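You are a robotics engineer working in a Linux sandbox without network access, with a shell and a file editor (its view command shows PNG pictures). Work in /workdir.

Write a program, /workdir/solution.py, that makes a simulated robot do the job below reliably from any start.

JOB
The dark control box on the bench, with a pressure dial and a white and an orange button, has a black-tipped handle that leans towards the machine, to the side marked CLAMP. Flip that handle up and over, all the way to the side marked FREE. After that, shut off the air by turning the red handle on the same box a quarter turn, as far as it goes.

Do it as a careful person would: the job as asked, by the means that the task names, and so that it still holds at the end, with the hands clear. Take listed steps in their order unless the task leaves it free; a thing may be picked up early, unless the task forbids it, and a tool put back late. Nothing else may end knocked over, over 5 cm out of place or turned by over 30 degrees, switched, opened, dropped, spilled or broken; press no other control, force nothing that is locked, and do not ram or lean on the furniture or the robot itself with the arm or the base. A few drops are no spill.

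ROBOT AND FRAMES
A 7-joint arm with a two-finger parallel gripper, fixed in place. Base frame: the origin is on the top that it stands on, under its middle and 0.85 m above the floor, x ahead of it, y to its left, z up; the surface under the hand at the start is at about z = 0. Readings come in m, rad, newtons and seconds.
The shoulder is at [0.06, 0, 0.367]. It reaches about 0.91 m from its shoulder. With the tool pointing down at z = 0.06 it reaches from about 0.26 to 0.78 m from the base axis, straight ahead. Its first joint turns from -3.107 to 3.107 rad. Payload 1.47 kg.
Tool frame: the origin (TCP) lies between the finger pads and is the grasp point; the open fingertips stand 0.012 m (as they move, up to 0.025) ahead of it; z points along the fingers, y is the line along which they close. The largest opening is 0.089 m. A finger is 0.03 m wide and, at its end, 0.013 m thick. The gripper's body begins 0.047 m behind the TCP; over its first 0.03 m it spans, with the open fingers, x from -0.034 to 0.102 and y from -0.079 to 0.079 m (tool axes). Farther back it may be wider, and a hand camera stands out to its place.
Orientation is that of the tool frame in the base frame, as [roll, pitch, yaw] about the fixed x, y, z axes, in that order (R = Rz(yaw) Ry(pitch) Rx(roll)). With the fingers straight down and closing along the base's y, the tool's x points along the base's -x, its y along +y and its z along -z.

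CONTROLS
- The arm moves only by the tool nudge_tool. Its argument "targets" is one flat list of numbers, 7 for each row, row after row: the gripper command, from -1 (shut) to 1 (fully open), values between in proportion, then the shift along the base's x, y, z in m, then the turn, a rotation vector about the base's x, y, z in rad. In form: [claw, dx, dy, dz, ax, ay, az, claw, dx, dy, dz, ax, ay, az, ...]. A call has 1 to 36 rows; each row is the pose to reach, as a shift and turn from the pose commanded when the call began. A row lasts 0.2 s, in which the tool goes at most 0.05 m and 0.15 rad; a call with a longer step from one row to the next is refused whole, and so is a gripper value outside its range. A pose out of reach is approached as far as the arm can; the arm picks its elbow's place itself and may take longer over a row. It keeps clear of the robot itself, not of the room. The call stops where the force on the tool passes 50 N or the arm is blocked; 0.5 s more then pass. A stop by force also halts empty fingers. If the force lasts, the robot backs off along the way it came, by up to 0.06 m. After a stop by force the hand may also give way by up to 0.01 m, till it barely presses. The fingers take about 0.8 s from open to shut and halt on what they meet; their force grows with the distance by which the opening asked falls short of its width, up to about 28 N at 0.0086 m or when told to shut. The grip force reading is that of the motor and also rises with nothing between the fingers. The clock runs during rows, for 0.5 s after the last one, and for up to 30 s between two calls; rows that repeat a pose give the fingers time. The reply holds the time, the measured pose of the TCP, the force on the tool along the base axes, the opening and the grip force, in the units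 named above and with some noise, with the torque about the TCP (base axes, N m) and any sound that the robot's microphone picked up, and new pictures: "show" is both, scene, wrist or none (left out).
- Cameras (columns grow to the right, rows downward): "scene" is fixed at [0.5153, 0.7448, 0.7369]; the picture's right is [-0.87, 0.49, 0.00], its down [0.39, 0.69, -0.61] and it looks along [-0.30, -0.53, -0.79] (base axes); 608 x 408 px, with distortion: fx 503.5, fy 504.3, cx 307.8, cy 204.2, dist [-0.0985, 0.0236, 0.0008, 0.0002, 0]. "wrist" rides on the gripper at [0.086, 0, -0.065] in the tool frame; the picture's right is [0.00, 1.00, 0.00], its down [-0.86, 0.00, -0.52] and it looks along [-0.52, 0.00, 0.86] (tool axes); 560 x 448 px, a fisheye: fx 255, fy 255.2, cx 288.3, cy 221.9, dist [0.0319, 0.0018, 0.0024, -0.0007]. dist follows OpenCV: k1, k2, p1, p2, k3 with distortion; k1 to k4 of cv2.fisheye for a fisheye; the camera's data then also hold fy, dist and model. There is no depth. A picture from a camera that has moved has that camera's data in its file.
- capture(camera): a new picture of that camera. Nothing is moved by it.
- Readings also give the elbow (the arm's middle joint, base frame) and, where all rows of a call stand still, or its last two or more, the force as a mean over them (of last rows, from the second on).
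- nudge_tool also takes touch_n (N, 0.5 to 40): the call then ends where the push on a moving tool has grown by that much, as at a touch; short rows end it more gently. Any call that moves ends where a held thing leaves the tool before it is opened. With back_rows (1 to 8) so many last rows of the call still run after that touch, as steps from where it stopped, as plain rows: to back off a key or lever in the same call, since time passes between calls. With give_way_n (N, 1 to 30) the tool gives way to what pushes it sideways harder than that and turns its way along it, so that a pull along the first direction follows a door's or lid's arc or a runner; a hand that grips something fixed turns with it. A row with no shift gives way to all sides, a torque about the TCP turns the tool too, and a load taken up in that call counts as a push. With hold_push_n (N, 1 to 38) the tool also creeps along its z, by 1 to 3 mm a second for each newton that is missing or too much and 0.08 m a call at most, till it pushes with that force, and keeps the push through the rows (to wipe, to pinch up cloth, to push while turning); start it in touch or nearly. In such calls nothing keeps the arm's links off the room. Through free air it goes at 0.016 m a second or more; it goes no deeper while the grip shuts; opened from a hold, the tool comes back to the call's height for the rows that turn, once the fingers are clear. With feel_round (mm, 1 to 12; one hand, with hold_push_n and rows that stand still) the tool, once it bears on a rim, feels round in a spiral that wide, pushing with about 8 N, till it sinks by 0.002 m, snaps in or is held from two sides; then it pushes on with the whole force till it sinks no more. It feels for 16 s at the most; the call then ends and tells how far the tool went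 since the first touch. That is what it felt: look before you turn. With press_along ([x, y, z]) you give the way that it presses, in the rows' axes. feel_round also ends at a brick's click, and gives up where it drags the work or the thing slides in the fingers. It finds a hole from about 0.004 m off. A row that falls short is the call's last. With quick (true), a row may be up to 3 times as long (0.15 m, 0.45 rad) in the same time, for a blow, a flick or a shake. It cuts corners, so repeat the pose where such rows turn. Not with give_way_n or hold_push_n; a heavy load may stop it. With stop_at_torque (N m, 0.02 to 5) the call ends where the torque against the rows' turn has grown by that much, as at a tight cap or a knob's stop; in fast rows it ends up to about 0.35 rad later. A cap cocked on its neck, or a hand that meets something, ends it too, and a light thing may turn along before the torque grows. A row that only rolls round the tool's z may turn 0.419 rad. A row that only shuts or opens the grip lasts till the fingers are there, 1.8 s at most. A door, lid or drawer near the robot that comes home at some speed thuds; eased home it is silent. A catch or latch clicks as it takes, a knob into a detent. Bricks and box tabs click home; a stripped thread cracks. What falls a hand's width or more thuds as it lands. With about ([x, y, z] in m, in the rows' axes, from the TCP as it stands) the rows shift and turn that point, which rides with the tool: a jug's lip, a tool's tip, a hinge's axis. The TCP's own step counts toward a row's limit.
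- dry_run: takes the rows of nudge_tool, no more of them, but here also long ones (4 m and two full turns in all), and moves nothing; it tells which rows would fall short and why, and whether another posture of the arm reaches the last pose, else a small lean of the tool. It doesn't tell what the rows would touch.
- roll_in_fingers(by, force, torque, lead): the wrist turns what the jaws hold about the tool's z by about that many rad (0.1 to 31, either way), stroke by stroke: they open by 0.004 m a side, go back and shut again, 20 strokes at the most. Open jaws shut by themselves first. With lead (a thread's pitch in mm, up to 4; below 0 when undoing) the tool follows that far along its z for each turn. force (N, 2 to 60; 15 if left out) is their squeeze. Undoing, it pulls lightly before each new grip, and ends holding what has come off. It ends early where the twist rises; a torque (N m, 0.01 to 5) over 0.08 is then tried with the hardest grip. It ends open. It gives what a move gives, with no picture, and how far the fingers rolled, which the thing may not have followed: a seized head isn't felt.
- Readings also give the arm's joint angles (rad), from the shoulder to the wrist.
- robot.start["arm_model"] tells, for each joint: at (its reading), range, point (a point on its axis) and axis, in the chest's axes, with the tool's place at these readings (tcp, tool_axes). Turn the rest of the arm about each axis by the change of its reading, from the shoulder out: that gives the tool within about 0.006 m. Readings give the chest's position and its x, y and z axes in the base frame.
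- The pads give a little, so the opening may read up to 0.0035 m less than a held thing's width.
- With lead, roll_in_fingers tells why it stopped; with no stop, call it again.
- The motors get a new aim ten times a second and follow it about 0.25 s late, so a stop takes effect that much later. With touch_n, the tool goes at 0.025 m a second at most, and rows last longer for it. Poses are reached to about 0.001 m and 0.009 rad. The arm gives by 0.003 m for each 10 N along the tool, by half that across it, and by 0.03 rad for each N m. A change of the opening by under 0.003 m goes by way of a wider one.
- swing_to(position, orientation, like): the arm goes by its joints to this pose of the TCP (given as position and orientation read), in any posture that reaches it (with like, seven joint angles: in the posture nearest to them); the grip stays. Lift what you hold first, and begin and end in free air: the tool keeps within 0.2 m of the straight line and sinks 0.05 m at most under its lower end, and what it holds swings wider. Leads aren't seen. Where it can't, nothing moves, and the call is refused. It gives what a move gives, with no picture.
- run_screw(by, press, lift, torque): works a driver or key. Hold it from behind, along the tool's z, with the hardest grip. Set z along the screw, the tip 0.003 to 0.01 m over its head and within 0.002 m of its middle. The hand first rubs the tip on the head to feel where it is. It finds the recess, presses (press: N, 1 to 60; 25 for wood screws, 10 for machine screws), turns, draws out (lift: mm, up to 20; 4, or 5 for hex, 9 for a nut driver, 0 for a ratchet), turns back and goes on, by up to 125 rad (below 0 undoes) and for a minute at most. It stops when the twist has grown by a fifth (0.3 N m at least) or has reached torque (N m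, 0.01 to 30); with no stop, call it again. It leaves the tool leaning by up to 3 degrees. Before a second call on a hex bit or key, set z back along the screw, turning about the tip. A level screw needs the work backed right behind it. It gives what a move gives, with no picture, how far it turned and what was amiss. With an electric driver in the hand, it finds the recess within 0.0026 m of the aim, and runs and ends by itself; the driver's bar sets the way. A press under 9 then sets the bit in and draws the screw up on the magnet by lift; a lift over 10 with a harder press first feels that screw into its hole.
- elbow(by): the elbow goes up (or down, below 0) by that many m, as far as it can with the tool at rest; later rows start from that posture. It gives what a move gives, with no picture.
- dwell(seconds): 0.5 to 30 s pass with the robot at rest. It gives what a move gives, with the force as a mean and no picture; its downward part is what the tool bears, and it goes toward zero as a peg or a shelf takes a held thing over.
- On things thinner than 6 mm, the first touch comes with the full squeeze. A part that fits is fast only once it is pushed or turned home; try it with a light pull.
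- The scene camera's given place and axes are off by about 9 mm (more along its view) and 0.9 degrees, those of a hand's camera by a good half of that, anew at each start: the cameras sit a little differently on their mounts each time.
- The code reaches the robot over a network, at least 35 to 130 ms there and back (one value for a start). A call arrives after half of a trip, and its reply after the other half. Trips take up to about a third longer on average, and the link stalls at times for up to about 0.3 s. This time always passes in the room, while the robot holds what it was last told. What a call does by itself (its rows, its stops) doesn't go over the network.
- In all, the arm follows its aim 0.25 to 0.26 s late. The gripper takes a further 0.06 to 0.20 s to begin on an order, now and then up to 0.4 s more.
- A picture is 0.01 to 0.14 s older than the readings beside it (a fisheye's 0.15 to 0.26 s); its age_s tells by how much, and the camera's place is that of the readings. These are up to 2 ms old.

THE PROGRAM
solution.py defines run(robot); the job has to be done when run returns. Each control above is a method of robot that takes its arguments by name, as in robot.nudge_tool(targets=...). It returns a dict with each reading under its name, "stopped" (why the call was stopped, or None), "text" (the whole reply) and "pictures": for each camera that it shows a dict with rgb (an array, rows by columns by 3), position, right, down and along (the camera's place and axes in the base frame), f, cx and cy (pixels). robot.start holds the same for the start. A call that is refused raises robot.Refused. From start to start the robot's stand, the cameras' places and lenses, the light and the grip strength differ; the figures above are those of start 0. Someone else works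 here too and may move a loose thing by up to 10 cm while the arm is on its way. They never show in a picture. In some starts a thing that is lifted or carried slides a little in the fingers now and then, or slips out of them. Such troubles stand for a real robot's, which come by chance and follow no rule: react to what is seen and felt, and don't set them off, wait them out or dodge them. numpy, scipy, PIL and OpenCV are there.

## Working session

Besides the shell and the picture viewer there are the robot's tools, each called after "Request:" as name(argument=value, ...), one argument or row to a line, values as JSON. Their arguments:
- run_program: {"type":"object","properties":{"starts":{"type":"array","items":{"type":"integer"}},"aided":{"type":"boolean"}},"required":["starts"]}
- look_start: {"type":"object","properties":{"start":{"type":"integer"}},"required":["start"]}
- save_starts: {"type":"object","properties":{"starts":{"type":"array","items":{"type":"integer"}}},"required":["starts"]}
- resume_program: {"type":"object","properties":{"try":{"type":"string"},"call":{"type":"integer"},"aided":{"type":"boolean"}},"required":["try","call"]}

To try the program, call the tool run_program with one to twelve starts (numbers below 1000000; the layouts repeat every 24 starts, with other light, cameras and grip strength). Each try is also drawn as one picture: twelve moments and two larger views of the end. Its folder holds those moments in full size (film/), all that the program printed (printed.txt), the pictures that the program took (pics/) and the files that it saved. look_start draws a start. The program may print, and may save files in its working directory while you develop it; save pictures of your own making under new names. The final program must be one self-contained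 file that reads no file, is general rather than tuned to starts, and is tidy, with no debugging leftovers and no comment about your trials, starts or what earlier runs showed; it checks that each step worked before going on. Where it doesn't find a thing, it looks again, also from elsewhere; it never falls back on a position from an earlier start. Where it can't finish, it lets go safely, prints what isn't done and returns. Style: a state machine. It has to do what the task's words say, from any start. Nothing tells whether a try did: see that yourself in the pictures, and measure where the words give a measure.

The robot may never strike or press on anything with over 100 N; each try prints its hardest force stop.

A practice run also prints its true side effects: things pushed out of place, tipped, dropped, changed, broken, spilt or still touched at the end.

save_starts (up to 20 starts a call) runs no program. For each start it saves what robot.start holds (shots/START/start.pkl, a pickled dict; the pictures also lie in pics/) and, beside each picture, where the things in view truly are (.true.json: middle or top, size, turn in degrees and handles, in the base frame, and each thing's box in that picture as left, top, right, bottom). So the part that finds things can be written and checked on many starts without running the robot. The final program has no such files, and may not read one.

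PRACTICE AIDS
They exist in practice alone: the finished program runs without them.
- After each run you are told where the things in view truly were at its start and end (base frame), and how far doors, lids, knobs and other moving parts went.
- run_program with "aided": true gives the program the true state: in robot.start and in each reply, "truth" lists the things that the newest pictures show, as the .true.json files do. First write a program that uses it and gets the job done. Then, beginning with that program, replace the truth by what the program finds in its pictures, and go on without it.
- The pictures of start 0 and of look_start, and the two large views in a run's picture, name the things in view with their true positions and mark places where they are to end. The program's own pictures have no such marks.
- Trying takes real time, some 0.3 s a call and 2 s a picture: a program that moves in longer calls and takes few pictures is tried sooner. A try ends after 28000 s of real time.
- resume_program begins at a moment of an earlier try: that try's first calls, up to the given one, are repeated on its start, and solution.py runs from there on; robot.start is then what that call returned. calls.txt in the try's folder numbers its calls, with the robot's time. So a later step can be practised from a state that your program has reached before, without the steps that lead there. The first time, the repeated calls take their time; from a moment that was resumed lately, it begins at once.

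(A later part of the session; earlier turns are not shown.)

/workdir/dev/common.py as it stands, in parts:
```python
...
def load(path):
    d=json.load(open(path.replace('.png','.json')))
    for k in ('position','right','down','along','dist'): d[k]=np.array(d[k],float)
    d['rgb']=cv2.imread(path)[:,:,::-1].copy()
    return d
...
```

View /workdir/z.png

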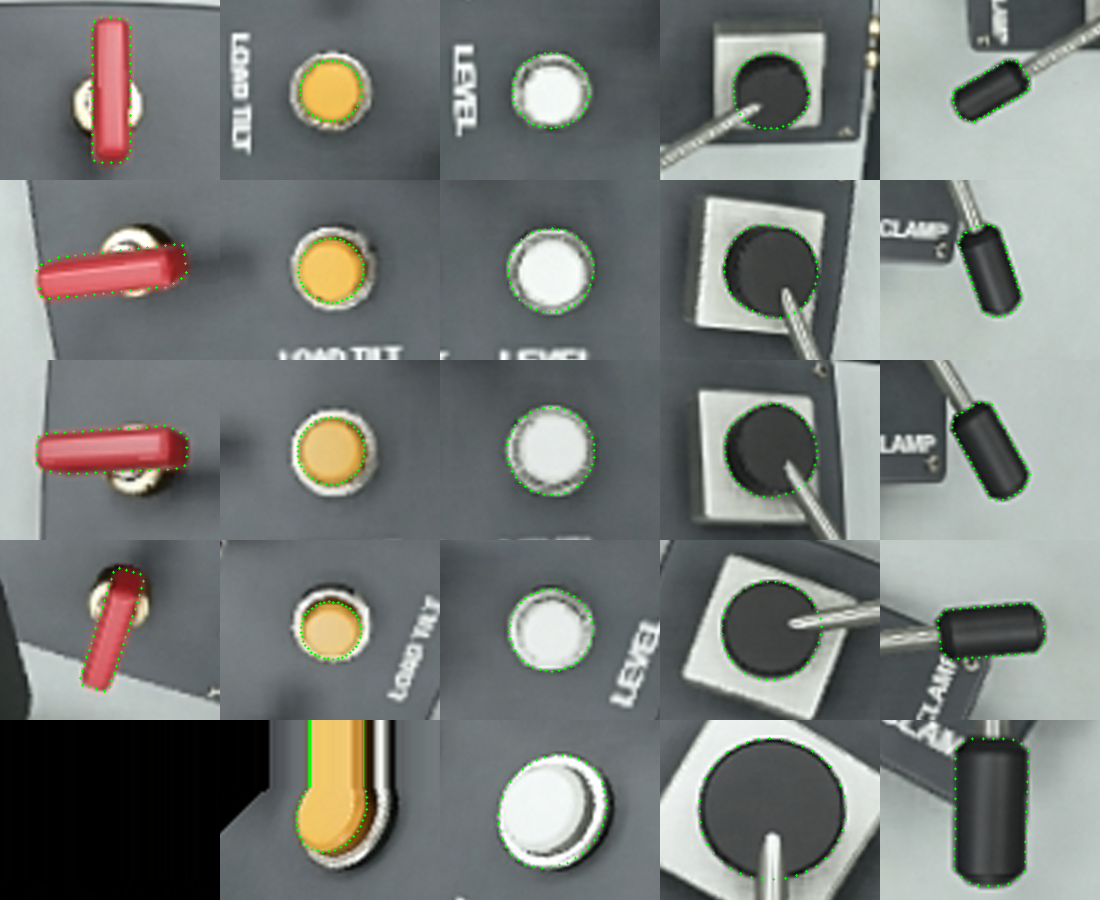

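```bash
cd /workdir; cat > solution.py <<'E'
"""Free the clamp, then shut off the air, at the control box on the bench.

A state machine finds the box, measures it with the hand camera and then, for
the black-tipped lever and the red valve handle in turn, looks at the handle,
grips it, carries it about its upright axis until its stop is felt, lets go and
looks again to see that it has arrived.

Lengths are in metres, angles in radians. A heading is an angle about the
vertical, anticlockwise as seen from above.
"""
from collections import Counter
from dataclasses import dataclass
from enum import Enum, auto
from itertools import product

import cv2
import numpy as np
from scipy.ndimage import gaussian_filter, map_coordinates
from scipy.optimize import least_squares
from scipy.spatial.transform import Rotation

DEG = np.pi / 180
UP = np.array([0.0, 0.0, 1.0])


# ------------------------------------------------------------------ geometry

def about_z(angle):
    return Rotation.from_rotvec(angle * UP)


def heading_of(vector):
    return np.arctan2(vector[1], vector[0])


def wrap(angle):
    return (angle + np.pi) % (2 * np.pi) - np.pi


def fingers_down(heading, lean=0.0):
    """Orientation with the tool's x at the heading and the fingers leaning that way."""
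    return about_z(heading) * Rotation.from_euler("x", np.pi) * Rotation.from_euler("y", lean)


def cylinder(radius, height):
    """Points on the two rims of an upright cylinder."""
    return np.array([[radius * np.cos(a), radius * np.sin(a), z]
                     for a in np.linspace(0, 2 * np.pi, 32, endpoint=False)
                     for z in (-height / 2, height / 2)])


def block(size, chamfer):
    """Corners of a block with chamfered edges."""
    halves = np.array(size) / 2 - chamfer * (1 - np.eye(3))
    return np.vstack([halves * signs for signs in product((-1, 1), repeat=3)])


# ----------------------------------------------------------- the control box

@dataclass(frozen=True, eq=False)
class Part:
    """A convex piece of the box, known by its outline."""
    cue: str            # the colour in which it stands out
    shape: np.ndarray   # points on its surface, from its middle
    place: tuple        # its middle in the box's frame


@dataclass(frozen=True, eq=False)
class Control:
    """A handle that turns clockwise about an upright axis, from start to goal."""
    task: str
    pivot: Part         # the part whose middle lies on the axis
    handle: Part        # the part to grip; its place is from the pivot, at heading 0
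    start: float        # headings in the box's frame
    goal: float
    grip_rise: float    # of the TCP over the handle's middle
    width: float        # of the handle
    swing_limit: dict   # load that ends the swing
    stop_limit: dict    # load that marks the end stop


# The box's frame has its origin in the middle of the red handle, z up, and x
# along the box towards the lever's end.
RED_BAR = Part("red", block((0.047, 0.0115, 0.017), 0.001), (0.0, 0.0, 0.0))
ORANGE_BUTTON = Part("orange", cylinder(0.0109, 0.0015), (0.065, -0.010, -0.0215))
WHITE_BUTTON = Part("white", cylinder(0.0144, 0.001), (0.123, -0.010, -0.0265))
HUB = Part("black", cylinder(0.0149, 0.0095), (0.222, 0.015, -0.0075))
BLACK_TIP = Part("black", Rotation.from_euler("y", 81 * DEG).apply(
    np.vstack([cylinder(0.0077, 0.026), cylinder(0.0057, 0.030)])), (0.0705, 0.0, 0.0155))
LANDMARKS = (RED_BAR, ORANGE_BUTTON, WHITE_BUTTON, HUB)
BOX_MIDDLE = np.array([0.11, 0.0, 0.0])
RED_BAR_HEIGHT = 0.076  # over the bench; a first guess, which the survey replaces

LEVER = Control("flip the black-tipped lever from CLAMP to FREE", HUB, BLACK_TIP,
                start=-60 * DEG, goal=-120 * DEG, grip_rise=0.005, width=0.016,
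                swing_limit={"touch_n": 15}, stop_limit={"touch_n": 6})
# The fingertips have to stay above the brass nut under the red handle.
VALVE = Control("shut off the air with the red handle", RED_BAR, RED_BAR,
                start=0.0, goal=-90 * DEG, grip_rise=0.018, width=0.012,
                swing_limit={"stop_at_torque": 0.6}, stop_limit={"stop_at_torque": 0.35})
CONTROLS = (LEVER, VALVE)


@dataclass
class Box:
    """Where the box stands: its heading and its landmarks in the base frame."""
    heading: float
    places: dict

    @classmethod
    def laid_out(cls, origin, heading):
        return cls(heading, {p: origin + about_z(heading).apply(p.place) for p in LANDMARKS})

    @classmethod
    def through(cls, places):
        """The box with these measured landmarks, among them the red bar."""
        farthest = max(places, key=lambda part: part.place[0])
        heading = heading_of(places[farthest] - places[RED_BAR]) - heading_of(farthest.place)
        return cls(heading, {**cls.laid_out(places[RED_BAR], heading).places, **places})

    def point(self, offset):
        return self.places[RED_BAR] + about_z(self.heading).apply(offset)

    def handle_middle(self, control, heading):
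        arm = about_z(self.heading + heading).apply(control.handle.place)
        return self.places[control.pivot] + arm

    def misfit(self):
        """How far the landmarks stray from the box's layout."""
        return max(np.linalg.norm(self.places[p] - self.point(p.place)) for p in LANDMARKS)


# -------------------------------------------------------------------- vision

MIN_CONTRAST = 0.17     # of an outline that counts as seen
MAX_PIXEL_ERROR = 1.5
MAX_MISFIT = 0.004
MOUNT_SPREAD = np.array([0.006] * 3 + [0.01] * 3)   # of the hand camera's shift and turn
PIXEL_SPREAD = 0.3
NO_MOUNT_ERROR = np.zeros(6)


class View:
    """A picture with its camera. A mount is a correction to the camera's stated pose."""

    def __init__(self, picture):
        self.position = np.array(picture["position"], float)
        self.axes = np.array([picture[k] for k in ("right", "down", "along")], float).T
        self.matrix = np.array([[picture["f"], 0, picture["cx"]],
                                [0, picture.get("fy", picture["f"]), picture["cy"]],
                                [0, 0, 1]], float)
        self.dist = np.array(picture.get("dist", np.zeros(5)), float)
        self.fisheye = picture.get("model") == "fisheye"
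        self.rgb = np.asarray(picture["rgb"])
        r, g, b = np.moveaxis(self.rgb / 255.0, -1, 0)
        cues = {"red": r - np.maximum(g, b), "orange": np.minimum(r, g) - b,
                "white": np.minimum(np.minimum(r, g), b), "black": -(r + g + b) / 3}
        self.gradients = {name: [gaussian_filter(cue, 1.0, order=o) for o in ((0, 1), (1, 0))]
                          for name, cue in cues.items()}

    def project(self, points, mount=NO_MOUNT_ERROR):
        """Pixels, one row for each point of the base frame."""
        local = (np.atleast_2d(points) - self.position) @ self.axes - mount[:3]
        local = (local @ Rotation.from_rotvec(mount[3:]).as_matrix())[:, None]
        lens = cv2.fisheye if self.fisheye else cv2
        return lens.projectPoints(local, np.zeros(3), np.zeros(3), self.matrix, self.dist)[0][:, 0]

    def at_height(self, pixel, height):
        """The point at this height that the pixel shows."""
        lens = cv2.fisheye if self.fisheye else cv2
        x, y = lens.undistortPoints(np.array([[pixel]], float), self.matrix, self.dist).ravel()
        ray = self.axes @ [x, y, 1.0]
        return self.position + ray * (height - self.position[2]) / min(ray[2], -1e-6)

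    def blobs(self, hue, hue_range):
        """Middle pixels of the vivid patches of this hue (in degrees)."""
        smooth = cv2.GaussianBlur(self.rgb.astype(np.float32) / 255, (0, 0), 0.8)
        h, s, v = np.moveaxis(cv2.cvtColor(smooth, cv2.COLOR_RGB2HSV), -1, 0)
        mask = (np.abs((h - hue + 180) % 360 - 180) < hue_range) & (s > 0.35) & (v > 0.25)
        _, _, stats, middles = cv2.connectedComponentsWithStats(mask.astype(np.uint8))
        return middles[1:][stats[1:, cv2.CC_STAT_AREA] >= 10]

    def outline(self, part, middle, heading, mount):
        """Evenly spaced pixels round the part's silhouette, and their inward normals."""
        pixels = self.project(middle + about_z(heading).apply(part.shape), mount)
        hull = cv2.convexHull(pixels.astype(np.float32))[:, 0]
        hull = np.vstack([hull, hull[:1]])
        run = np.r_[0, np.cumsum(np.linalg.norm(np.diff(hull, axis=0), axis=1))]
        steps = np.linspace(0, run[-1], 80, endpoint=False)
        rim = np.column_stack([np.interp(steps, run, hull[:, k]) for k in (0, 1)])
        along = np.roll(rim, -1, axis=0) - np.roll(rim, 1, axis=0)
        along /= np.maximum(np.linalg.norm(along, axis=1, keepdims=True), 1e-9)
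        return rim, np.column_stack([-along[:, 1], along[:, 0]])

    def contrast(self, cue, rim, inward):
        """How steeply the cue rises across an outline, or each of a stack of them."""
        rise = sum(map_coordinates(gradient, [rim[..., 1], rim[..., 0]], order=1) * inward[:, k]
                   for k, gradient in enumerate(self.gradients[cue]))
        return (np.sign(rise) * np.sqrt(np.abs(rise))).mean(axis=-1)

    def locate(self, part, middle, heading, reach, mount=NO_MOUNT_ERROR):
        """The pixel of the part's middle, sought up to reach metres from there, and its contrast."""
        rim, inward = self.outline(part, middle, heading, mount)
        span = np.ceil(reach * self.matrix[0, 0] / np.linalg.norm(middle - self.position))
        shift = np.zeros(2)
        for offsets in (np.arange(-span, span + 1), np.linspace(-1, 1, 21)):
            shifts = shift + np.array(list(product(offsets, repeat=2)))
            contrasts = self.contrast(part.cue, rim + shifts[:, None], inward)
            shift = shifts[contrasts.argmax()]
        return self.project(middle, mount)[0] + shift, contrasts.max()


def spot_box(view):
    """The box as one picture shows it, or None: red bar, orange and white button in a row."""
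    def height(part):
        return RED_BAR_HEIGHT + part.place[2]

    bars = [view.at_height(p, height(RED_BAR)) for p in view.blobs(355, 16)]
    buttons = [view.at_height(p, height(ORANGE_BUTTON)) for p in view.blobs(36, 16)]
    best, best_contrast = None, MIN_CONTRAST
    for bar, button in product(bars, buttons):
        box = Box.through({RED_BAR: bar, ORANGE_BUTTON: button})
        if box.misfit() > 0.015 or np.linalg.norm(bar[:2]) > 1.0:
            continue
        pixel, contrast = view.locate(WHITE_BUTTON, box.places[WHITE_BUTTON], 0.0, 0.015)
        if contrast > best_contrast:
            white = view.at_height(pixel, height(WHITE_BUTTON))
            best, best_contrast = Box.through({RED_BAR: bar, WHITE_BUTTON: white}), contrast
    return best


def sight_landmarks(view, box, bar_heading, reach, mount):
    """(view, part, pixel) for each landmark that the view shows near its expected place."""
    found = [(part, *view.locate(part, box.places[part], box.heading + bar_heading, reach, mount))
             for part in LANDMARKS]
    return [(view, part, pixel) for part, pixel, contrast in found if contrast > MIN_CONTRAST]


def triangulate(sightings, box):
    """Fit the landmarks and the hand camera's mount; give box, mount and agreeing sightings."""
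    def unpack(x):
        return dict(zip(LANDMARKS, x[6:].reshape(-1, 3))), x[:6]

    def errors(x):
        places, mount = unpack(x)
        return np.reshape([view.project(places[part], mount)[0] - pixel
                           for view, part, pixel in sightings], (-1, 2))

    def residuals(x):
        return np.r_[errors(x).ravel() / PIXEL_SPREAD, x[:6] / MOUNT_SPREAD]

    guess = np.r_[NO_MOUNT_ERROR, np.ravel([box.places[part] for part in LANDMARKS])]
    x = least_squares(residuals, guess, loss="soft_l1", f_scale=2.0, x_scale=0.001).x
    places, mount = unpack(x)
    agreeing = [s for s, e in zip(sightings, errors(x)) if np.hypot(*e) < MAX_PIXEL_ERROR]
    return Box.through(places), mount, agreeing


def measure_box(views, rough, bar_heading):
    """The box and the mount from several views of the hand camera, or None if they disagree."""
    sightings = [s for view in views for s in
                 sight_landmarks(view, spot_box(view) or rough, bar_heading, 0.02, NO_MOUNT_ERROR)]
    box, mount, agreeing = triangulate(sightings, rough)
    for _ in range(2):
        if box.misfit() > 0.03:
            return None
        sightings = [s for view in views
                     for s in sight_landmarks(view, box, bar_heading, 0.005, mount)]
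        box, mount, agreeing = triangulate(sightings, box)
    counts = Counter(part for _, part, _ in agreeing)
    if min(counts[part] for part in LANDMARKS) < 3 or box.misfit() > MAX_MISFIT:
        return None
    return box, mount


def measure_heading(view, box, mount, control):
    """The handle's heading in the box's frame, or None if it isn't seen."""
    def contrast(heading):
        outline = view.outline(control.handle, box.handle_middle(control, heading),
                               box.heading + heading, mount)
        return view.contrast(control.handle.cue, *outline)

    headings = np.arange(control.goal - 15 * DEG, control.start + 15 * DEG, 0.25 * DEG)
    contrasts = np.array([contrast(heading) for heading in headings])
    return headings[contrasts.argmax()] if contrasts.max() > MIN_CONTRAST else None


# -------------------------------------------------------------------- motion

OPEN, HALF_OPEN, SHUT = 1.0, 0.0, -1.0
ROW_SHIFT, ROW_TURN, MAX_ROWS = 0.04, 0.13, 36
SETTLING_ROWS = 3


class Trouble(Exception):
    """A step did not work."""


class Arm:
    """Moves the tool through poses, each a position and a rotation in the base frame."""

    def __init__(self, robot):
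        self.robot = robot
        self.reply = robot.start
        self.camera_offset = self.rotation.inv().apply(
            robot.start["pictures"]["wrist"]["position"] - self.position)

    @property
    def position(self):
        return np.array(self.reply["position"])

    @property
    def rotation(self):
        return Rotation.from_euler("xyz", self.reply["orientation"])

    @property
    def heading(self):
        return heading_of(self.rotation.apply([1.0, 0.0, 0.0]))

    def follow(self, poses, claw, **limits):
        """Go through the poses, one a row; tell whether that ended without a stop."""
        for first in range(0, len(poses), MAX_ROWS):
            position, undo = self.position, self.rotation.inv()
            rows = [[claw, *(p - position), *(r * undo).as_rotvec()]
                    for p, r in poses[first:first + MAX_ROWS]]
            self.reply = self.robot.nudge_tool(targets=np.ravel(rows).tolist(), **limits)
            if self.reply["stopped"]:
                return False
        return True

    def set_claw(self, claw):
        self.reply = self.robot.nudge_tool(targets=[claw] + [0.0] * 6)

    def move(self, position, rotation, claw, row_shift=ROW_SHIFT, **limits):
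        """Go straight to the pose, through free air, and come to rest."""
        shift = position - self.position
        turn = (rotation * self.rotation.inv()).as_rotvec()
        rows = 1 + int(max(np.linalg.norm(shift) / row_shift, np.linalg.norm(turn) / ROW_TURN))
        poses = [(self.position + k * shift, Rotation.from_rotvec(k * turn) * self.rotation)
                 for k in np.arange(1, rows + 1) / rows]
        if not self.follow(poses + poses[-1:] * SETTLING_ROWS, claw, **limits):
            raise Trouble(f"a move was stopped ({self.reply['stopped']})")
        if np.linalg.norm(position - self.position) > 0.01:
            raise Trouble("a move fell short")

    def rise_to(self, height, claw):
        if self.position[2] < height - 0.005:
            self.move(np.r_[self.position[:2], height], self.rotation, claw)

    def pose_for_camera(self, place, rotation):
        return place - rotation.apply(self.camera_offset), rotation

    def look(self, camera):
        return View(self.robot.capture(camera=camera)["pictures"][camera])


# ------------------------------------------------------------- state machine

TRAVEL_HEIGHT = 0.35    # clears what stands on the bench
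LOOKOUT_RADIUS = 0.45
LOOKOUT_BEARINGS = (45 * DEG, 10 * DEG, -35 * DEG, 10 * DEG, 60 * DEG)
# The camera's place from the box's middle, and the tool's heading and lean.
# Turning and leaning the hand between the pictures reveals how its camera sits.
SURVEY_VIEWS = (((-0.04, -0.01, 0.24), 180 * DEG, 10 * DEG),
                ((0.00, -0.01, 0.22), 100 * DEG, 25 * DEG),
                ((0.00, 0.06, 0.21), 90 * DEG, -10 * DEG),
                ((0.05, 0.00, 0.22), 25 * DEG, 10 * DEG))
LAST_VIEW = ((0.0, 0.0, 0.23), 90 * DEG, 5 * DEG)
INSPECT_HEIGHT = 0.17   # of the camera over a handle
HOVER_HEIGHT = 0.04     # of the TCP over its gripping place
CLEAR_HEIGHT = 0.10     # of the TCP over the red bar, to cross the box
WIDTH_TOLERANCE = 0.004
SLOW_ZONE, OVERTRAVEL = 5 * DEG, 7 * DEG
GOAL_TOLERANCE = 2.5 * DEG
MAX_TURNS, MAX_TROUBLES = 3, 3


class State(Enum):
    FIND = auto()
    SEARCH = auto()
    SURVEY = auto()
    INSPECT = auto()
    GRIP = auto()
    SWING = auto()
    SEAT = auto()
    RELEASE = auto()
    CONFIRM = auto()
    RECOVER = auto()
    GIVE_UP = auto()
    END = auto()


class Job:
    """Each state has a method of its name, which gives the next state."""

    def __init__(self, robot):
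        self.robot = robot
        self.arm = Arm(robot)
        self.views = [View(picture) for picture in robot.start["pictures"].values()]
        self.lookouts = list(LOOKOUT_BEARINGS)
        self.box = None
        self.mount = NO_MOUNT_ERROR
        self.pending = list(CONTROLS)
        self.headings = {control: control.start for control in CONTROLS}
        self.turns = Counter()
        self.troubles = 0

    def run(self):
        state = State.FIND
        while state is not State.END:
            try:
                state = getattr(self, state.name.lower())()
            except (Trouble, self.robot.Refused) as trouble:
                print(f"{state.name}: {trouble}")
                self.troubles += 1
                state = State.RECOVER if self.troubles <= MAX_TROUBLES else State.GIVE_UP

    @property
    def control(self):
        return self.pending[0]

    def find(self):
        """Seek the box in the newest pictures."""
        self.box = next(filter(None, map(spot_box, self.views)), None)
        return State.SURVEY if self.box else State.SEARCH

    def search(self):
        """Take the arm to the next lookout and get new pictures from both cameras."""
        if not self.lookouts:
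            print("The control box was not found.")
            return State.GIVE_UP
        bearing = self.lookouts.pop(0)
        self.arm.rise_to(TRAVEL_HEIGHT, OPEN)
        self.arm.move(about_z(bearing).apply([LOOKOUT_RADIUS, 0.0, TRAVEL_HEIGHT]),
                      fingers_down(bearing + 135 * DEG), OPEN)
        self.views = [self.arm.look("wrist"), self.arm.look("scene")]
        return State.FIND

    def survey(self):
        """Measure the box, and how the hand camera sits, from several sides."""
        position, rotation = self.pose_over_box(*SURVEY_VIEWS[0])
        self.arm.rise_to(TRAVEL_HEIGHT, OPEN)
        self.arm.move(np.r_[position[:2], TRAVEL_HEIGHT], rotation, OPEN)
        views = []
        for viewpoint in SURVEY_VIEWS:
            self.arm.move(*self.pose_over_box(*viewpoint), OPEN)
            views.append(self.arm.look("wrist"))
            if len(views) == 1:
                self.box = spot_box(views[0])
                if not self.box:
                    raise Trouble("the box is not under the hand")
        measured = measure_box(views, self.box, self.headings[VALVE])
        if not measured:
            raise Trouble("the pictures of the box disagree")
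        self.box, self.mount = measured
        print(f"Box measured: red handle at {self.box.places[RED_BAR].round(4)}, "
              f"lever's hub at {self.box.places[HUB].round(4)}.")
        return State.INSPECT if self.pending else State.CONFIRM

    def inspect(self):
        """See from above where the handle stands; go on only when it is at its goal."""
        control, heading = self.control, self.headings[self.control]
        over = (self.box.places[control.pivot] + self.box.handle_middle(control, heading)) / 2
        rotation = self.grip_pose(heading)[1]
        self.arm.move(*self.arm.pose_for_camera(over + INSPECT_HEIGHT * UP, rotation), HALF_OPEN)
        if self.seen_at_goal(self.arm.look("wrist"), control):
            self.pending.pop(0)
            return State.INSPECT if self.pending else State.CONFIRM
        if self.turns[control] >= MAX_TURNS:
            print("The handle does not reach its goal without being forced.")
            return State.GIVE_UP
        return State.GRIP

    def grip(self):
        """Come down round the handle, shut the fingers and check what they hold."""
        position, rotation = self.grip_pose(self.headings[self.control])
        self.arm.move(position + HOVER_HEIGHT * UP, rotation, HALF_OPEN)
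        self.arm.move(position, rotation, HALF_OPEN, row_shift=0.005, touch_n=5)
        self.arm.set_claw(SHUT)
        width = self.arm.reply["width"]
        if abs(width - self.control.width) > WIDTH_TOLERANCE:
            raise Trouble(f"the fingers shut to {width} m, which is not the handle's width")
        return State.SWING

    def swing(self):
        """Carry the handle to just short of its end stop."""
        self.turns[self.control] += 1
        if self.carry(self.control.goal + SLOW_ZONE, 3.5 * DEG, self.control.swing_limit):
            return State.SEAT
        print(f"The swing met resistance ({self.arm.reply['stopped']}).")
        return State.RELEASE

    def seat(self):
        """Ease the handle on until it bears on its end stop."""
        goal = self.control.goal
        for _ in range(3):
            self.carry(goal - OVERTRAVEL, 0.8 * DEG, self.control.stop_limit)
            if self.held_heading() < goal + 1 * DEG:
                break
        return State.RELEASE

    def release(self):
        self.headings[self.control] = self.held_heading()
        self.let_go()
        return State.INSPECT

    def confirm(self):
        """With the hand clear, see that both handles have stayed at their goals."""
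        self.arm.move(*self.pose_over_box(*LAST_VIEW), OPEN)
        view = self.arm.look("wrist")
        self.pending = [c for c in CONTROLS if not self.seen_at_goal(view, c)]
        if self.pending:
            raise Trouble("a handle has not stayed at its goal")
        print("Done: the lever is at FREE and the air is shut off.")
        return State.END

    def recover(self):
        """Get clear and begin again with new pictures from elsewhere."""
        self.let_go()
        return State.SEARCH

    def give_up(self):
        try:
            self.let_go()
        except (Trouble, self.robot.Refused) as trouble:
            print(f"The hand could not get clear: {trouble}")
        print("Not done: " + ("; ".join(c.task for c in self.pending) or "the last check") + ".")
        return State.END

    def pose_over_box(self, offset, heading, lean):
        return self.arm.pose_for_camera(self.box.point(BOX_MIDDLE + offset),
                                        fingers_down(self.box.heading + heading, lean))

    def grip_pose(self, heading):
        """The tool's pose on the present handle when that stands at the heading."""
        middle = self.box.handle_middle(self.control, heading)
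        return (middle + self.control.grip_rise * UP,
                fingers_down(self.box.heading + heading + np.pi))

    def held_heading(self):
        return wrap(self.arm.heading - self.box.heading - np.pi)

    def carry(self, heading, step, limit):
        """Turn the held handle clockwise to the heading; tell whether the load stayed low."""
        now = self.held_heading()
        rows = int(np.ceil(max(now - heading, 0.0) / step))
        poses = [self.grip_pose(h) for h in np.linspace(now, heading, rows + 1)[1:]]
        return self.arm.follow(poses, SHUT, **limit)

    def seen_at_goal(self, view, control):
        heading = measure_heading(view, self.box, self.mount, control)
        if heading is None:
            raise Trouble("the handle is not to be seen")
        self.headings[control] = heading
        print(f"Still to turn to {control.task}: {(heading - control.goal) / DEG:.1f} degrees.")
        return abs(heading - control.goal) < GOAL_TOLERANCE

    def let_go(self):
        """Open the fingers where they are and lift them straight off."""
        self.arm.set_claw(HALF_OPEN)
        clear = self.box.places[RED_BAR][2] + CLEAR_HEIGHT if self.box else TRAVEL_HEIGHT
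        self.arm.rise_to(clear, HALF_OPEN)


def run(robot):
    Job(robot).run()
E
cat > dev/test_spot.py <<'E'
import sys,pickle,json,glob,time; sys.path.insert(0,'.')
import numpy as np, solution as S
for d in sorted(glob.glob('shots/*'),key=lambda s:int(s[6:])):
    s=pickle.load(open(d+'/start.pkl','rb'))
    v=[t for c in('scene','wrist') for t in json.load(open(f'{d}/pics/000_{c}.true.json'))['things'] if t['name']=='air valve'][0]['centre']
    out=d
    for c in('scene','wrist'):
        V=S.View(s['pictures'][c]); b=S.spot_box(V)
        out+=f' | {c} '+('none' if not b else f"{np.round((b.places[S.RED_BAR]-v)[:2]*1000)} {b.heading/S.DEG:.1f} c={V.locate(S.WHITE_BUTTON,b.places[S.WHITE_BUTTON],0,0.003)[1]:.2f}")
    print(out)
E
time python3 dev/test_spot.py
```

```text
shots/0 | scene [-5. -7.] 0.1 c=0.38 | wrist [-4.  2.] -0.2 c=0.42
shots/1 | scene [  8. -12.] 0.7 c=0.37 | wrist [-8.  3.] 0.2 c=0.39
shots/2 | scene [-3.  3.] -1.0 c=0.36 | wrist [ 4. -5.] -0.2 c=0.36
shots/3 | scene [-10.  15.] 0.3 c=0.34 | wrist [-3.  0.] -0.7 c=0.32
shots/4 | scene [10. 12.] 0.7 c=0.36 | wrist [3. 7.] 0.6 c=0.35
shots/5 | scene [1. 1.] 0.2 c=0.38 | wrist [13. -2.] 1.7 c=0.34
shots/6 | scene [ 2. -4.] 0.7 c=0.33 | wrist none
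shots/7 | scene [6. 5.] 0.3 c=0.34 | wrist [14. -2.] -0.6 c=0.34
shots/8 | scene [9. 3.] -0.6 c=0.41 | wrist none
shots/9 | scene [13. 11.] -0.5 c=0.35 | wrist [-5. -1.] -0.6 c=0.37
shots/10 | scene [5. 3.] 0.7 c=0.32 | wrist [-4.  3.] 0.1 c=0.34
shots/11 | scene [-12. -11.] -0.8 c=0.34 | wrist none
shots/12 | scene [ -4. -13.] 0.6 c=0.35 | wrist [-3. -1.] -0.1 c=0.37
shots/13 | scene [7. 3.] -0.0 c=0.34 | wrist [-5. -9.] 0.1 c=0.35
shots/14 | scene [ 5. -8.] -0.4 c=0.35 | wrist [2. 2.] -0.9 c=0.40
shots/15 | scene [-9. -4.] -0.5 c=0.37 | wrist [-0.  6.] 0.2 c=0.32
shots/16 | scene [ 16. -32.] -0.7 c=0.37 | wrist [-5.  0.] -0.3 c=0.37
shots/17 | scene [  6. -11.] -0.4 c=0.39 | wrist none
shots/18 | scene [-20.   4.] -0.3 c=0.37 | wrist none
shots/19 | scene [-30. -13.] 0.1 c=0.33 | wrist [-1.  1.] -0.2 c=0.37
shots/20 | scene [-2.  9.] 1.1 c=0.37 | wrist [ 1. -9.] -0.2 c=0.37
shots/21 | scene [  7. -18.] -0.0 c=0.33 | wrist [2. 1.] 0.3 c=0.37
shots/22 | scene [ -4. -13.] -0.3 c=0.33 | wrist [-3.  2.] -0.5 c=0.36
shots/23 | scene [ 9. -4.] 0.3 c=0.36 | wrist none
shots/24 | scene [-8.  9.] 0.6 c=0.39 | wrist none
shots/25 | scene [-22.   9.] -0.2 c=0.39 | wrist [-4. -2.] 0.6 c=0.37
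shots/26 | scene [15.  0.] -1.4 c=0.33 | wrist [-11.   4.] 0.1 c=0.31
shots/27 | scene [-3. -5.] 0.4 c=0.35 | wrist [-5. -7.] -0.5 c=0.34
shots/28 | scene [-5. -7.] -0.5 c=0.34 | wrist none
shots/29 | scene [10.  8.] -0.2 c=0.38 | wrist [-3. -7.] -0.1 c=0.37
shots/30 | scene [30. 13.] 0.9 c=0.43 | wrist none
shots/31 | scene [19. -8.] -0.1 c=0.37 | wrist none
shots/32 | scene [4. 6.] 0.6 c=0.39 | wrist none
shots/33 | scene none | wrist [ 4. -1.] -0.2 c=0.40
shots/34 | scene [ 3. -5.] -0.8 c=0.37 | wrist [-6. -6.] -0.9 c=0.31
shots/35 | scene [-3. -5.] 0.5 c=0.39 | wrist [-15.  -8.] -0.3 c=0.35
shots/36 | scene [-2. -8.] -0.1 c=0.35 | wrist none
shots/37 | scene [12. -3.] -0.0 c=0.36 | wrist [-7.  1.] -0.7 c=0.36
shots/38 | scene [-2. -7.] 0.8 c=0.36 | wrist [-4. -5.] -0.5 c=0.38
shots/39 | scene [ 1. -1.] 0.2 c=0.39 | wrist [-4.  4.] 1.4 c=0.34
real	0m10.169s
user	0m9.069s
sys	0m0.887s
```

Request:
run_program(
  starts=[6,18,33],
)

```text
start 6: the program ran to its end; ended at 66 s after 36 calls; force stops 0; side effects: none; picture: runs/005_start6/film.png
truly, at the start (base frame, m): clamp lever middle [0.452, 0.463, 0.075], turned to 60.0 degrees (shut 0.0, open 60.0); air valve middle [0.215, 0.475, 0.075], turned to 90.0 degrees (shut 0.0, open 90.0); gauge lift lever middle [0.058, 0.395, 0.192], turned to -0.0 degrees (shut 0.0, open 55.0); gauge plunger middle [0.01, 0.42, 0.104], slid to -0.0 (shut 0.0, open 0.025); height comparator middle [0.01, 0.445, 0.125], turned -90.0 degrees; gauge block middle [-0.04, 0.295, 0.02], turned 0.0 degrees; gauge block middle [0.015, 0.295, 0.015], turned 0.0 degrees; tool holder middle [-0.225, 0.475, 0.125], turned 0.0 degrees; rejected bracket middle [0.115, 0.355, 0.018], turned -82.0 degrees;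 rubber stamp middle [-0.2, 0.34, 0.039], turned 0.0 degrees; sponge middle [-0.13, 0.225, 0.016]; drilled bracket middle [0.106, 0.238, 0.022], turned -2.0 degrees; chip brush middle [-0.062, 0.155, 0.008], turned 0.0 degrees; drilled bracket middle [0.106, 0.16, 0.022], turned 3.0 degrees; finished parts tray middle [0.17, 0.2, 0.012], turned -90.0 degrees; load tilt button middle [0.28, 0.465, 0.053], slid to -0.0 (shut 0.0, open 0.004)
truly, at the end (base frame, m): clamp lever middle [0.422, 0.463, 0.075], turned to 0.9 degrees (shut 0.0, open 60.0); air valve middle [0.215, 0.475, 0.075], turned to 0.0 degrees (shut 0.0, open 90.0); pressure gauge needle middle [0.302, 0.509, 0.085], turned to -119.4 degrees (shut -121.0, open 121.0); level button middle [0.338, 0.465, 0.053], slid to -0.0 (shut 0.0, open 0.004); load tilt button middle [0.28, 0.465, 0.053], slid to -0.0 (shut 0.0, open 0.004); undrilled bracket middle [0.338, 0.24, 0.022], turned -4.0 degrees; gauge lift lever middle [0.058, 0.395, 0.192], turned to -0.0 degrees (shut 0.0, open 55.0); undrilled bracket middle [0.4, 0.238, 0.022], turned 1.0 degrees; undrilled bracket middle [0.462, 0.239, 0.022], turned -3.0 degrees; rejected bracket middle [0.115, 0.355, 0.018], turned -82.0 degrees; blank parts tray middle [0.4, 0.2, 0.012], turned -90.0 degrees; undrilled bracket middle [0.338, 0.159, 0.022], turned 3.0 degrees; undrilled bracket middle [0.4, 0.16, 0.022], turned -1.0 degrees; finished parts tray middle [0.17, 0.2, 0.012], turned -90.0 degrees; gauge plunger middle [0.01, 0.42, 0.104], slid to -0.0 (shut 0.0, open 0.025); first gripper left jaw middle [0.575, 0.316, 0.013], slid to 0.0 (shut 0.0, open 0.005)
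truly, parts that move: clamp lever turns from 0 (shut) to 60 (open) degrees: 60 at the start, 0.9 to 60 on the way, 0.9 at the end; air valve turns from 0 (shut) to 90 (open) degrees: 90 at the start, 0 to 90 on the way, 0 at the end; gauge lift lever turns from 0 (shut) to 55 (open) degrees: -0 at the start, -0 to -0 on the way, -0 at the end; gauge plunger slides from 0 (shut) to 25 (open) mm: -0 at the start, -0 to -0 on the way, -0 at the end; load tilt button slides from 0 (shut) to 4 (open) mm: -0 at the start, -0 to -0 on the way, -0 at the end; level button slides from 0 (shut) to 4 (open) mm: -0 at the start, -0 to -0 on the way, -0 at the end; first gripper left jaw slides from 0 (shut) to 5 (open) mm: 0 at the start, 0 to 0 on the way, 0 at the end; first gripper right jaw slides from 0 (shut) to 5 (open) mm: 0 at the start, 0 to 0 on the way, 0 at the end
Box measured: red handle at [0.2151 0.4747 0.0753], lever's hub at [0.4375 0.4906 0.0672].
Still to turn to flip the black-tipped lever from CLAMP to FREE: 59.0 degrees.
Still to turn to flip the black-tipped lever from CLAMP to FREE: 0.5 degrees.
Still to turn to shut off the air with the red handle: 90.0 degrees.
Still to turn to shut off the air with the red handle: 0.2 degrees.
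Still to turn to flip the black-tipped lever from CLAMP to FREE: 0.3 degrees.
Still to turn to shut off the air with the red handle: 0.2 degrees.
Done: the lever is at FREE and the air is shut off.

start 18: the program ran to its end; ended at 68 s after 36 calls; force stops 0; side effects: none; picture: runs/005_start18/film.png
truly, at the start (base frame, m): clamp lever middle [0.552, 0.463, 0.075], turned to 60.0 degrees (shut 0.0, open 60.0); air valve middle [0.315, 0.475, 0.075], turned to 90.0 degrees (shut 0.0, open 90.0); undrilled bracket middle [0.438, 0.159, 0.022], turned 3.0 degrees; undrilled bracket middle [0.5, 0.16, 0.022], turned -1.0 degrees; undrilled bracket middle [0.562, 0.158, 0.022], turned 4.0 degrees; blank parts tray middle [0.5, 0.2, 0.012], turned -90.0 degrees; second gripper left jaw middle [0.675, 0.124, 0.013], slid to 0.0 (shut 0.0, open 0.005); undrilled bracket middle [0.5, 0.238, 0.022], turned 1.0 degrees; undrilled bracket middle [0.438, 0.24, 0.022], turned -4.0 degrees; undrilled bracket middle [0.562, 0.239, 0.022], turned -3.0 degrees; second gripper right jaw middle [0.705, 0.124, 0.013], slid to 0.0 (shut 0.0, open 0.005); finished parts tray middle [0.27, 0.2, 0.012], turned -90.0 degrees; drilled bracket middle [0.206, 0.16, 0.022], turned 3.0 degrees; double gripper middle [0.676, 0.22, 0.023], turned -90.0 degrees; undrilled bracket middle [0.785, 0.14, 0.018], turned -72.0 degrees; drilled bracket middle [0.206, 0.238, 0.022], turned -2.0 degrees
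truly, at the end (base frame, m): clamp lever middle [0.522, 0.463, 0.075], turned to 0.5 degrees (shut 0.0, open 60.0); air valve middle [0.315, 0.475, 0.075], turned to 0.0 degrees (shut 0.0, open 90.0); pressure gauge needle middle [0.402, 0.509, 0.085], turned to -119.4 degrees (shut -121.0, open 121.0); level button middle [0.438, 0.465, 0.053], slid to -0.0 (shut 0.0, open 0.004); load tilt button middle [0.38, 0.465, 0.053], slid to -0.0 (shut 0.0, open 0.004); undrilled bracket middle [0.438, 0.24, 0.022], turned -4.0 degrees; gauge lift lever middle [0.158, 0.395, 0.192], turned to -0.0 degrees (shut 0.0, open 55.0); undrilled bracket middle [0.5, 0.238, 0.022], turned 1.0 degrees; undrilled bracket middle [0.562, 0.239, 0.022], turned -3.0 degrees; rejected bracket middle [0.215, 0.355, 0.018], turned -82.0 degrees; blank parts tray middle [0.5, 0.2, 0.012], turned -90.0 degrees; undrilled bracket middle [0.438, 0.159, 0.022], turned 3.0 degrees; undrilled bracket middle [0.5, 0.16, 0.022], turned -1.0 degrees; finished parts tray middle [0.27, 0.2, 0.012], turned -90.0 degrees; gauge plunger middle [0.11, 0.42, 0.104], slid to -0.0 (shut 0.0, open 0.025); first gripper left jaw middle [0.675, 0.316, 0.013], slid to 0.0 (shut 0.0, open 0.005)
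truly, parts that move: clamp lever turns from 0 (shut) to 60 (open) degrees: 60 at the start, 0.5 to 60 on the way, 0.5 at the end; air valve turns from 0 (shut) to 90 (open) degrees: 90 at the start, 0 to 90 on the way, 0 at the end; second gripper left jaw slides from 0 (shut) to 5 (open) mm: 0 at the start, 0 to 0 on the way, 0 at the end; second gripper right jaw slides from 0 (shut) to 5 (open) mm: 0 at the start, 0 to 0 on the way, 0 at the end; level button slides from 0 (shut) to 4 (open) mm: -0 at the start, -0 to -0 on the way, -0 at the end; load tilt button slides from 0 (shut) to 4 (open) mm: -0 at the start, -0 to -0 on the way, -0 at the end; gauge lift lever turns from 0 (shut) to 55 (open) degrees: -0 at the start, -0 to -0 on the way, -0 at the end; first gripper left jaw slides from 0 (shut) to 5 (open) mm: 0 at the start, 0 to 0 on the way, 0 at the end
Box measured: red handle at [0.3139 0.4754 0.075 ], lever's hub at [0.5381 0.4906 0.066 ].
Still to turn to flip the black-tipped lever from CLAMP to FREE: 59.0 degrees.
Still to turn to flip the black-tipped lever from CLAMP to FREE: 0.0 degrees.
Still to turn to shut off the air with the red handle: 89.7 degrees.
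Still to turn to shut off the air with the red handle: -0.5 degrees.
Still to turn to flip the black-tipped lever from CLAMP to FREE: 0.0 degrees.
Still to turn to shut off the air with the red handle: -0.0 degrees.
Done: the lever is at FREE and the air is shut off.

start 33: the program ran to its end; ended at 68 s after 35 calls; force stops 0; side effects: none; picture: runs/005_start33/film.png
truly, at the start (base frame, m): clamp lever middle [0.452, 0.463, 0.075], turned to 60.0 degrees (shut 0.0, open 60.0); air valve middle [0.215, 0.475, 0.075], turned to 90.0 degrees (shut 0.0, open 90.0); level button middle [0.338, 0.465, 0.053], slid to -0.0 (shut 0.0, open 0.004); load tilt button middle [0.28, 0.465, 0.053], slid to -0.0 (shut 0.0, open 0.004); gauge lift lever middle [0.058, 0.395, 0.192], turned to -0.0 degrees (shut 0.0, open 55.0); undrilled bracket middle [0.338, 0.24, 0.022], turned -4.0 degrees; undrilled bracket middle [0.4, 0.238, 0.022], turned 1.0 degrees; rejected bracket middle [0.115, 0.355, 0.018], turned -82.0 degrees; undrilled bracket middle [0.462, 0.239, 0.022], turned -3.0 degrees; blank parts tray middle [0.4, 0.2, 0.012], turned -90.0 degrees; undrilled bracket middle [0.338, 0.159, 0.022], turned 3.0 degrees; undrilled bracket middle [0.4, 0.16, 0.022], turned -1.0 degrees; finished parts tray middle [0.17, 0.2, 0.012], turned -90.0 degrees; drilled bracket middle [0.106, 0.238, 0.022], turned -2.0 degrees; undrilled bracket middle [0.462, 0.158, 0.022], turned 4.0 degrees; first gripper left jaw middle [0.575, 0.316, 0.013], slid to 0.0 (shut 0.0, open 0.005)
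truly, at the end (base frame, m): clamp lever middle [0.422, 0.463, 0.075], turned to -0.0 degrees (shut 0.0, open 60.0); air valve middle [0.215, 0.475, 0.075], turned to 0.0 degrees (shut 0.0, open 90.0); pressure gauge needle middle [0.302, 0.509, 0.085], turned to -119.4 degrees (shut -121.0, open 121.0); level button middle [0.338, 0.465, 0.053], slid to -0.0 (shut 0.0, open 0.004); load tilt button middle [0.28, 0.465, 0.053], slid to -0.0 (shut 0.0, open 0.004); undrilled bracket middle [0.338, 0.24, 0.022], turned -4.0 degrees; gauge lift lever middle [0.058, 0.395, 0.192], turned to -0.0 degrees (shut 0.0, open 55.0); undrilled bracket middle [0.4, 0.238, 0.022], turned 1.0 degrees; undrilled bracket middle [0.462, 0.239, 0.022], turned -3.0 degrees; rejected bracket middle [0.115, 0.355, 0.018], turned -82.0 degrees; blank parts tray middle [0.4, 0.2, 0.012], turned -90.0 degrees; undrilled bracket middle [0.338, 0.159, 0.022], turned 3.0 degrees; undrilled bracket middle [0.4, 0.16, 0.022], turned -1.0 degrees; finished parts tray middle [0.17, 0.2, 0.012], turned -90.0 degrees; gauge plunger middle [0.01, 0.42, 0.104], slid to -0.0 (shut 0.0, open 0.025); first gripper left jaw middle [0.575, 0.316, 0.013], slid to 0.0 (shut 0.0, open 0.005)
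truly, parts that move: clamp lever turns from 0 (shut) to 60 (open) degrees: 60 at the start, -0 to 60 on the way, -0 at the end; air valve turns from 0 (shut) to 90 (open) degrees: 90 at the start, -0 to 90 on the way, 0 at the end; level button slides from 0 (shut) to 4 (open) mm: -0 at the start, -0 to -0 on the way, -0 at the end; load tilt button slides from 0 (shut) to 4 (open) mm: -0 at the start, -0 to -0 on the way, -0 at the end; gauge lift lever turns from 0 (shut) to 55 (open) degrees: -0 at the start, -0 to -0 on the way, -0 at the end; first gripper left jaw slides from 0 (shut) to 5 (open) mm: 0 at the start, 0 to 0 on the way, 0 at the end; first gripper right jaw slides from 0 (shut) to 5 (open) mm: 0 at the start, 0 to 0 on the way, 0 at the end; gauge plunger slides from 0 (shut) to 25 (open) mm: -0 at the start, -0 to -0 on the way, -0 at the end
Box measured: red handle at [0.2143 0.4756 0.0747], lever's hub at [0.438  0.4906 0.0663].
Still to turn to flip the black-tipped lever from CLAMP to FREE: 59.5 degrees.
Still to turn to flip the black-tipped lever from CLAMP to FREE: -0.5 degrees.
Still to turn to shut off the air with the red handle: 89.7 degrees.
Still to turn to shut off the air with the red handle: -0.8 degrees.
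Still to turn to flip the black-tipped lever from CLAMP to FREE: -0.2 degrees.
Still to turn to shut off the air with the red handle: 0.2 degrees.
Done: the lever is at FREE and the air is shut off.
```

```bash
cd /workdir; sed -n 10,36p runs/005_start6/calls.txt | cut -c1-260
```

```text
10 16.4 s capture
11 22.1 s nudge_tool
12 22.1 s capture
13 24.1 s nudge_tool
14 26.9 s nudge_tool
15 28.2 s nudge_tool
16 32.0 s nudge_tool
17 33.1 s nudge_tool
18 34.1 s nudge_tool
19 35.0 s nudge_tool
20 36.2 s nudge_tool
21 38.0 s nudge_tool
22 39.6 s nudge_tool
23 39.7 s capture
24 44.4 s nudge_tool
25 44.5 s capture
26 46.5 s nudge_tool
27 49.5 s nudge_tool
28 50.9 s nudge_tool
29 56.5 s nudge_tool
30 59.0 s nudge_tool
31 60.2 s nudge_tool
32 62.0 s nudge_tool
33 63.8 s nudge_tool
34 63.8 s capture
35 66.2 s nudge_tool
36 66.3 s capture
```

View /workdir/runs/005_start6/film.png

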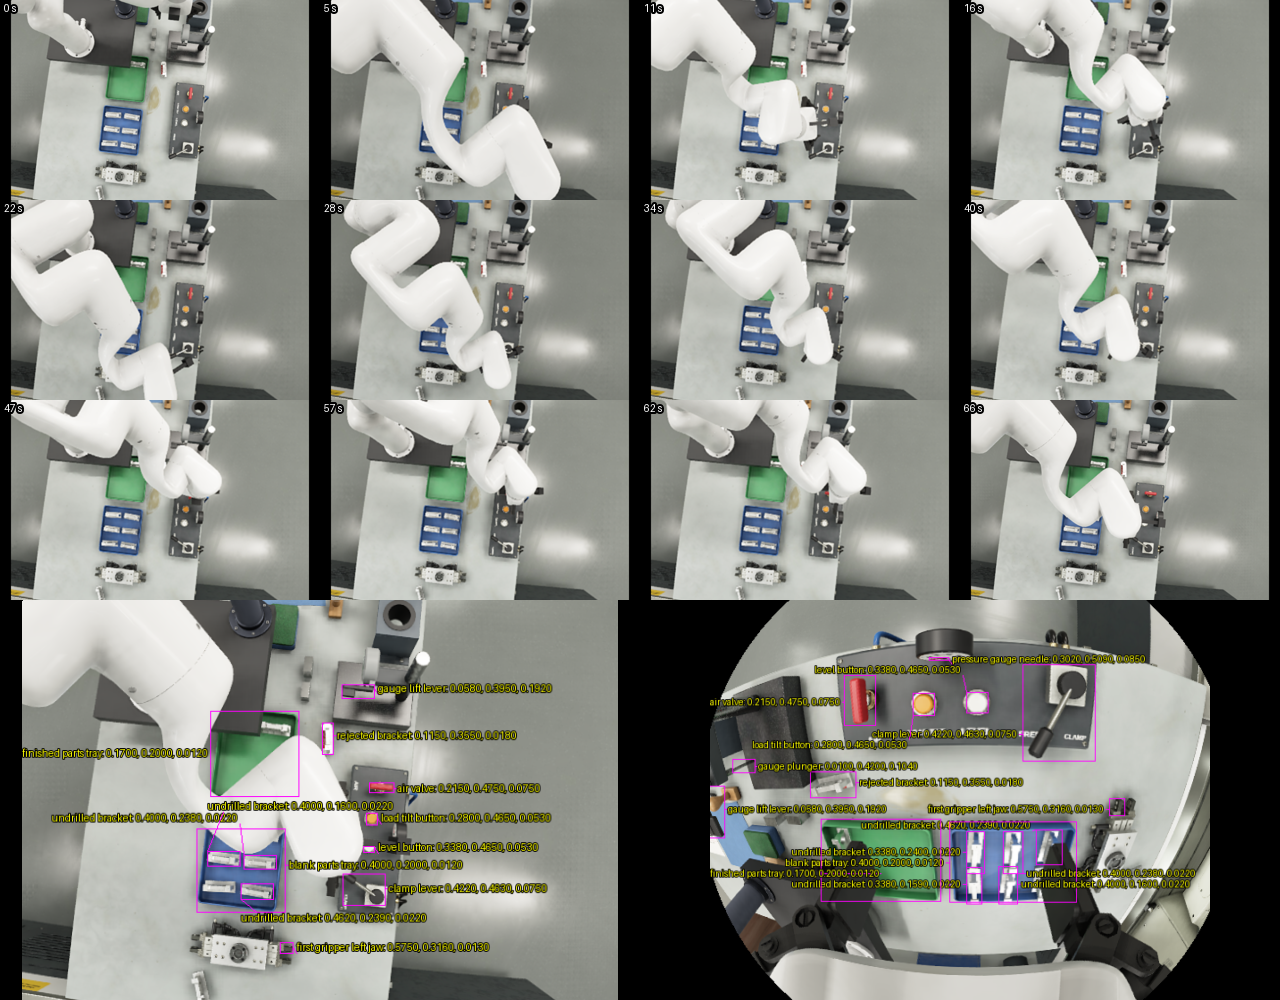

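```bash
cd /workdir; cp solution.py dev/main.py; cat > dev/hook.py <<'E'


class _Spy:
    def __init__(s, r):
        s.r=r; s.start=r.start; s.Refused=r.Refused; s.log=open('log.txt','w'); s.n=0
    def __getattr__(s, name):
        def f(**k):
            l=getattr(s.r,name)(**k); s.n+=1
            if name=='nudge_tool':
                t=np.reshape(k['targets'],(-1,7))
                print(s.n,l['time'],len(t),'first',np.round(t[0,1:4]*1000,1).tolist(),np.round(t[0,4:]/DEG,1).tolist(),{a:b for a,b in k.items() if a!='targets'},l['position'],np.round(np.array(l['orientation'])/DEG,1).tolist(),'F',l['ft_force'],l.get('mean force'),'T',l['torque'],l['width'],(l['stopped'] or '')[:32],l.get('heard',''),'J',l['joint angles'],file=s.log,flush=True)
            return l
        return f


def run(robot):
    Job(_Spy(robot)).run()
E
cat dev/main.py dev/hook.py > solution.py
```

```text
(no output)
```

Request:
run_program(
  starts=[6],
)

```text
start 6: the program ran to its end; ended at 67 s after 36 calls; force stops 0; side effects: none; picture: runs/006_start6/film.png
truly, at the start (base frame, m): clamp lever middle [0.452, 0.463, 0.075], turned to 60.0 degrees (shut 0.0, open 60.0); air valve middle [0.215, 0.475, 0.075], turned to 90.0 degrees (shut 0.0, open 90.0); gauge lift lever middle [0.058, 0.395, 0.192], turned to -0.0 degrees (shut 0.0, open 55.0); gauge plunger middle [0.01, 0.42, 0.104], slid to -0.0 (shut 0.0, open 0.025); height comparator middle [0.01, 0.445, 0.125], turned -90.0 degrees; gauge block middle [-0.04, 0.295, 0.02], turned 0.0 degrees; gauge block middle [0.015, 0.295, 0.015], turned 0.0 degrees; tool holder middle [-0.225, 0.475, 0.125], turned 0.0 degrees; rejected bracket middle [0.115, 0.355, 0.018], turned -82.0 degrees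; rubber stamp middle [-0.2, 0.34, 0.039], turned 0.0 degrees; sponge middle [-0.13, 0.225, 0.016]; drilled bracket middle [0.106, 0.238, 0.022], turned -2.0 degrees; chip brush middle [-0.062, 0.155, 0.008], turned 0.0 degrees; drilled bracket middle [0.106, 0.16, 0.022], turned 3.0 degrees; finished parts tray middle [0.17, 0.2, 0.012], turned -90.0 degrees; load tilt button middle [0.28, 0.465, 0.053], slid to -0.0 (shut 0.0, open 0.004)
truly, at the end (base frame, m): clamp lever middle [0.422, 0.463, 0.075], turned to 1.0 degrees (shut 0.0, open 60.0); air valve middle [0.215, 0.475, 0.075], turned to 0.0 degrees (shut 0.0, open 90.0); pressure gauge needle middle [0.302, 0.509, 0.085], turned to -119.4 degrees (shut -121.0, open 121.0); level button middle [0.338, 0.465, 0.053], slid to -0.0 (shut 0.0, open 0.004); load tilt button middle [0.28, 0.465, 0.053], slid to -0.0 (shut 0.0, open 0.004); undrilled bracket middle [0.338, 0.24, 0.022], turned -4.0 degrees; gauge lift lever middle [0.058, 0.395, 0.192], turned to -0.0 degrees (shut 0.0, open 55.0); undrilled bracket middle [0.4, 0.238, 0.022], turned 1.0 degrees; undrilled bracket middle [0.462, 0.239, 0.022], turned -3.0 degrees; rejected bracket middle [0.115, 0.355, 0.018], turned -82.0 degrees; blank parts tray middle [0.4, 0.2, 0.012], turned -90.0 degrees; undrilled bracket middle [0.338, 0.159, 0.022], turned 3.0 degrees; undrilled bracket middle [0.4, 0.16, 0.022], turned -1.0 degrees; finished parts tray middle [0.17, 0.2, 0.012], turned -90.0 degrees; gauge plunger middle [0.01, 0.42, 0.104], slid to -0.0 (shut 0.0, open 0.025); first gripper left jaw middle [0.575, 0.316, 0.013], slid to 0.0 (shut 0.0, open 0.005)
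truly, parts that move: clamp lever turns from 0 (shut) to 60 (open) degrees: 60 at the start, 1 to 60 on the way, 1 at the end; air valve turns from 0 (shut) to 90 (open) degrees: 90 at the start, -0 to 90 on the way, 0 at the end; gauge lift lever turns from 0 (shut) to 55 (open) degrees: -0 at the start, -0 to -0 on the way, -0 at the end; gauge plunger slides from 0 (shut) to 25 (open) mm: -0 at the start, -0 to -0 on the way, -0 at the end; load tilt button slides from 0 (shut) to 4 (open) mm: -0 at the start, -0 to -0 on the way, -0 at the end; level button slides from 0 (shut) to 4 (open) mm: -0 at the start, -0 to -0 on the way, -0 at the end; first gripper left jaw slides from 0 (shut) to 5 (open) mm: 0 at the start, 0 to 0 on the way, 0 at the end; first gripper right jaw slides from 0 (shut) to 5 (open) mm: 0 at the start, 0 to 0 on the way, 0 at the end
Box measured: red handle at [0.2148 0.4747 0.075 ], lever's hub at [0.4373 0.4905 0.0672].
Still to turn to flip the black-tipped lever from CLAMP to FREE: 59.5 degrees.
Still to turn to flip the black-tipped lever from CLAMP to FREE: 0.8 degrees.
Still to turn to shut off the air with the red handle: 89.7 degrees.
Still to turn to shut off the air with the red handle: -0.0 degrees.
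Still to turn to flip the black-tipped lever from CLAMP to FREE: 0.5 degrees.
Still to turn to shut off the air with the red handle: 0.2 degrees.
Done: the lever is at FREE and the air is shut off.
```

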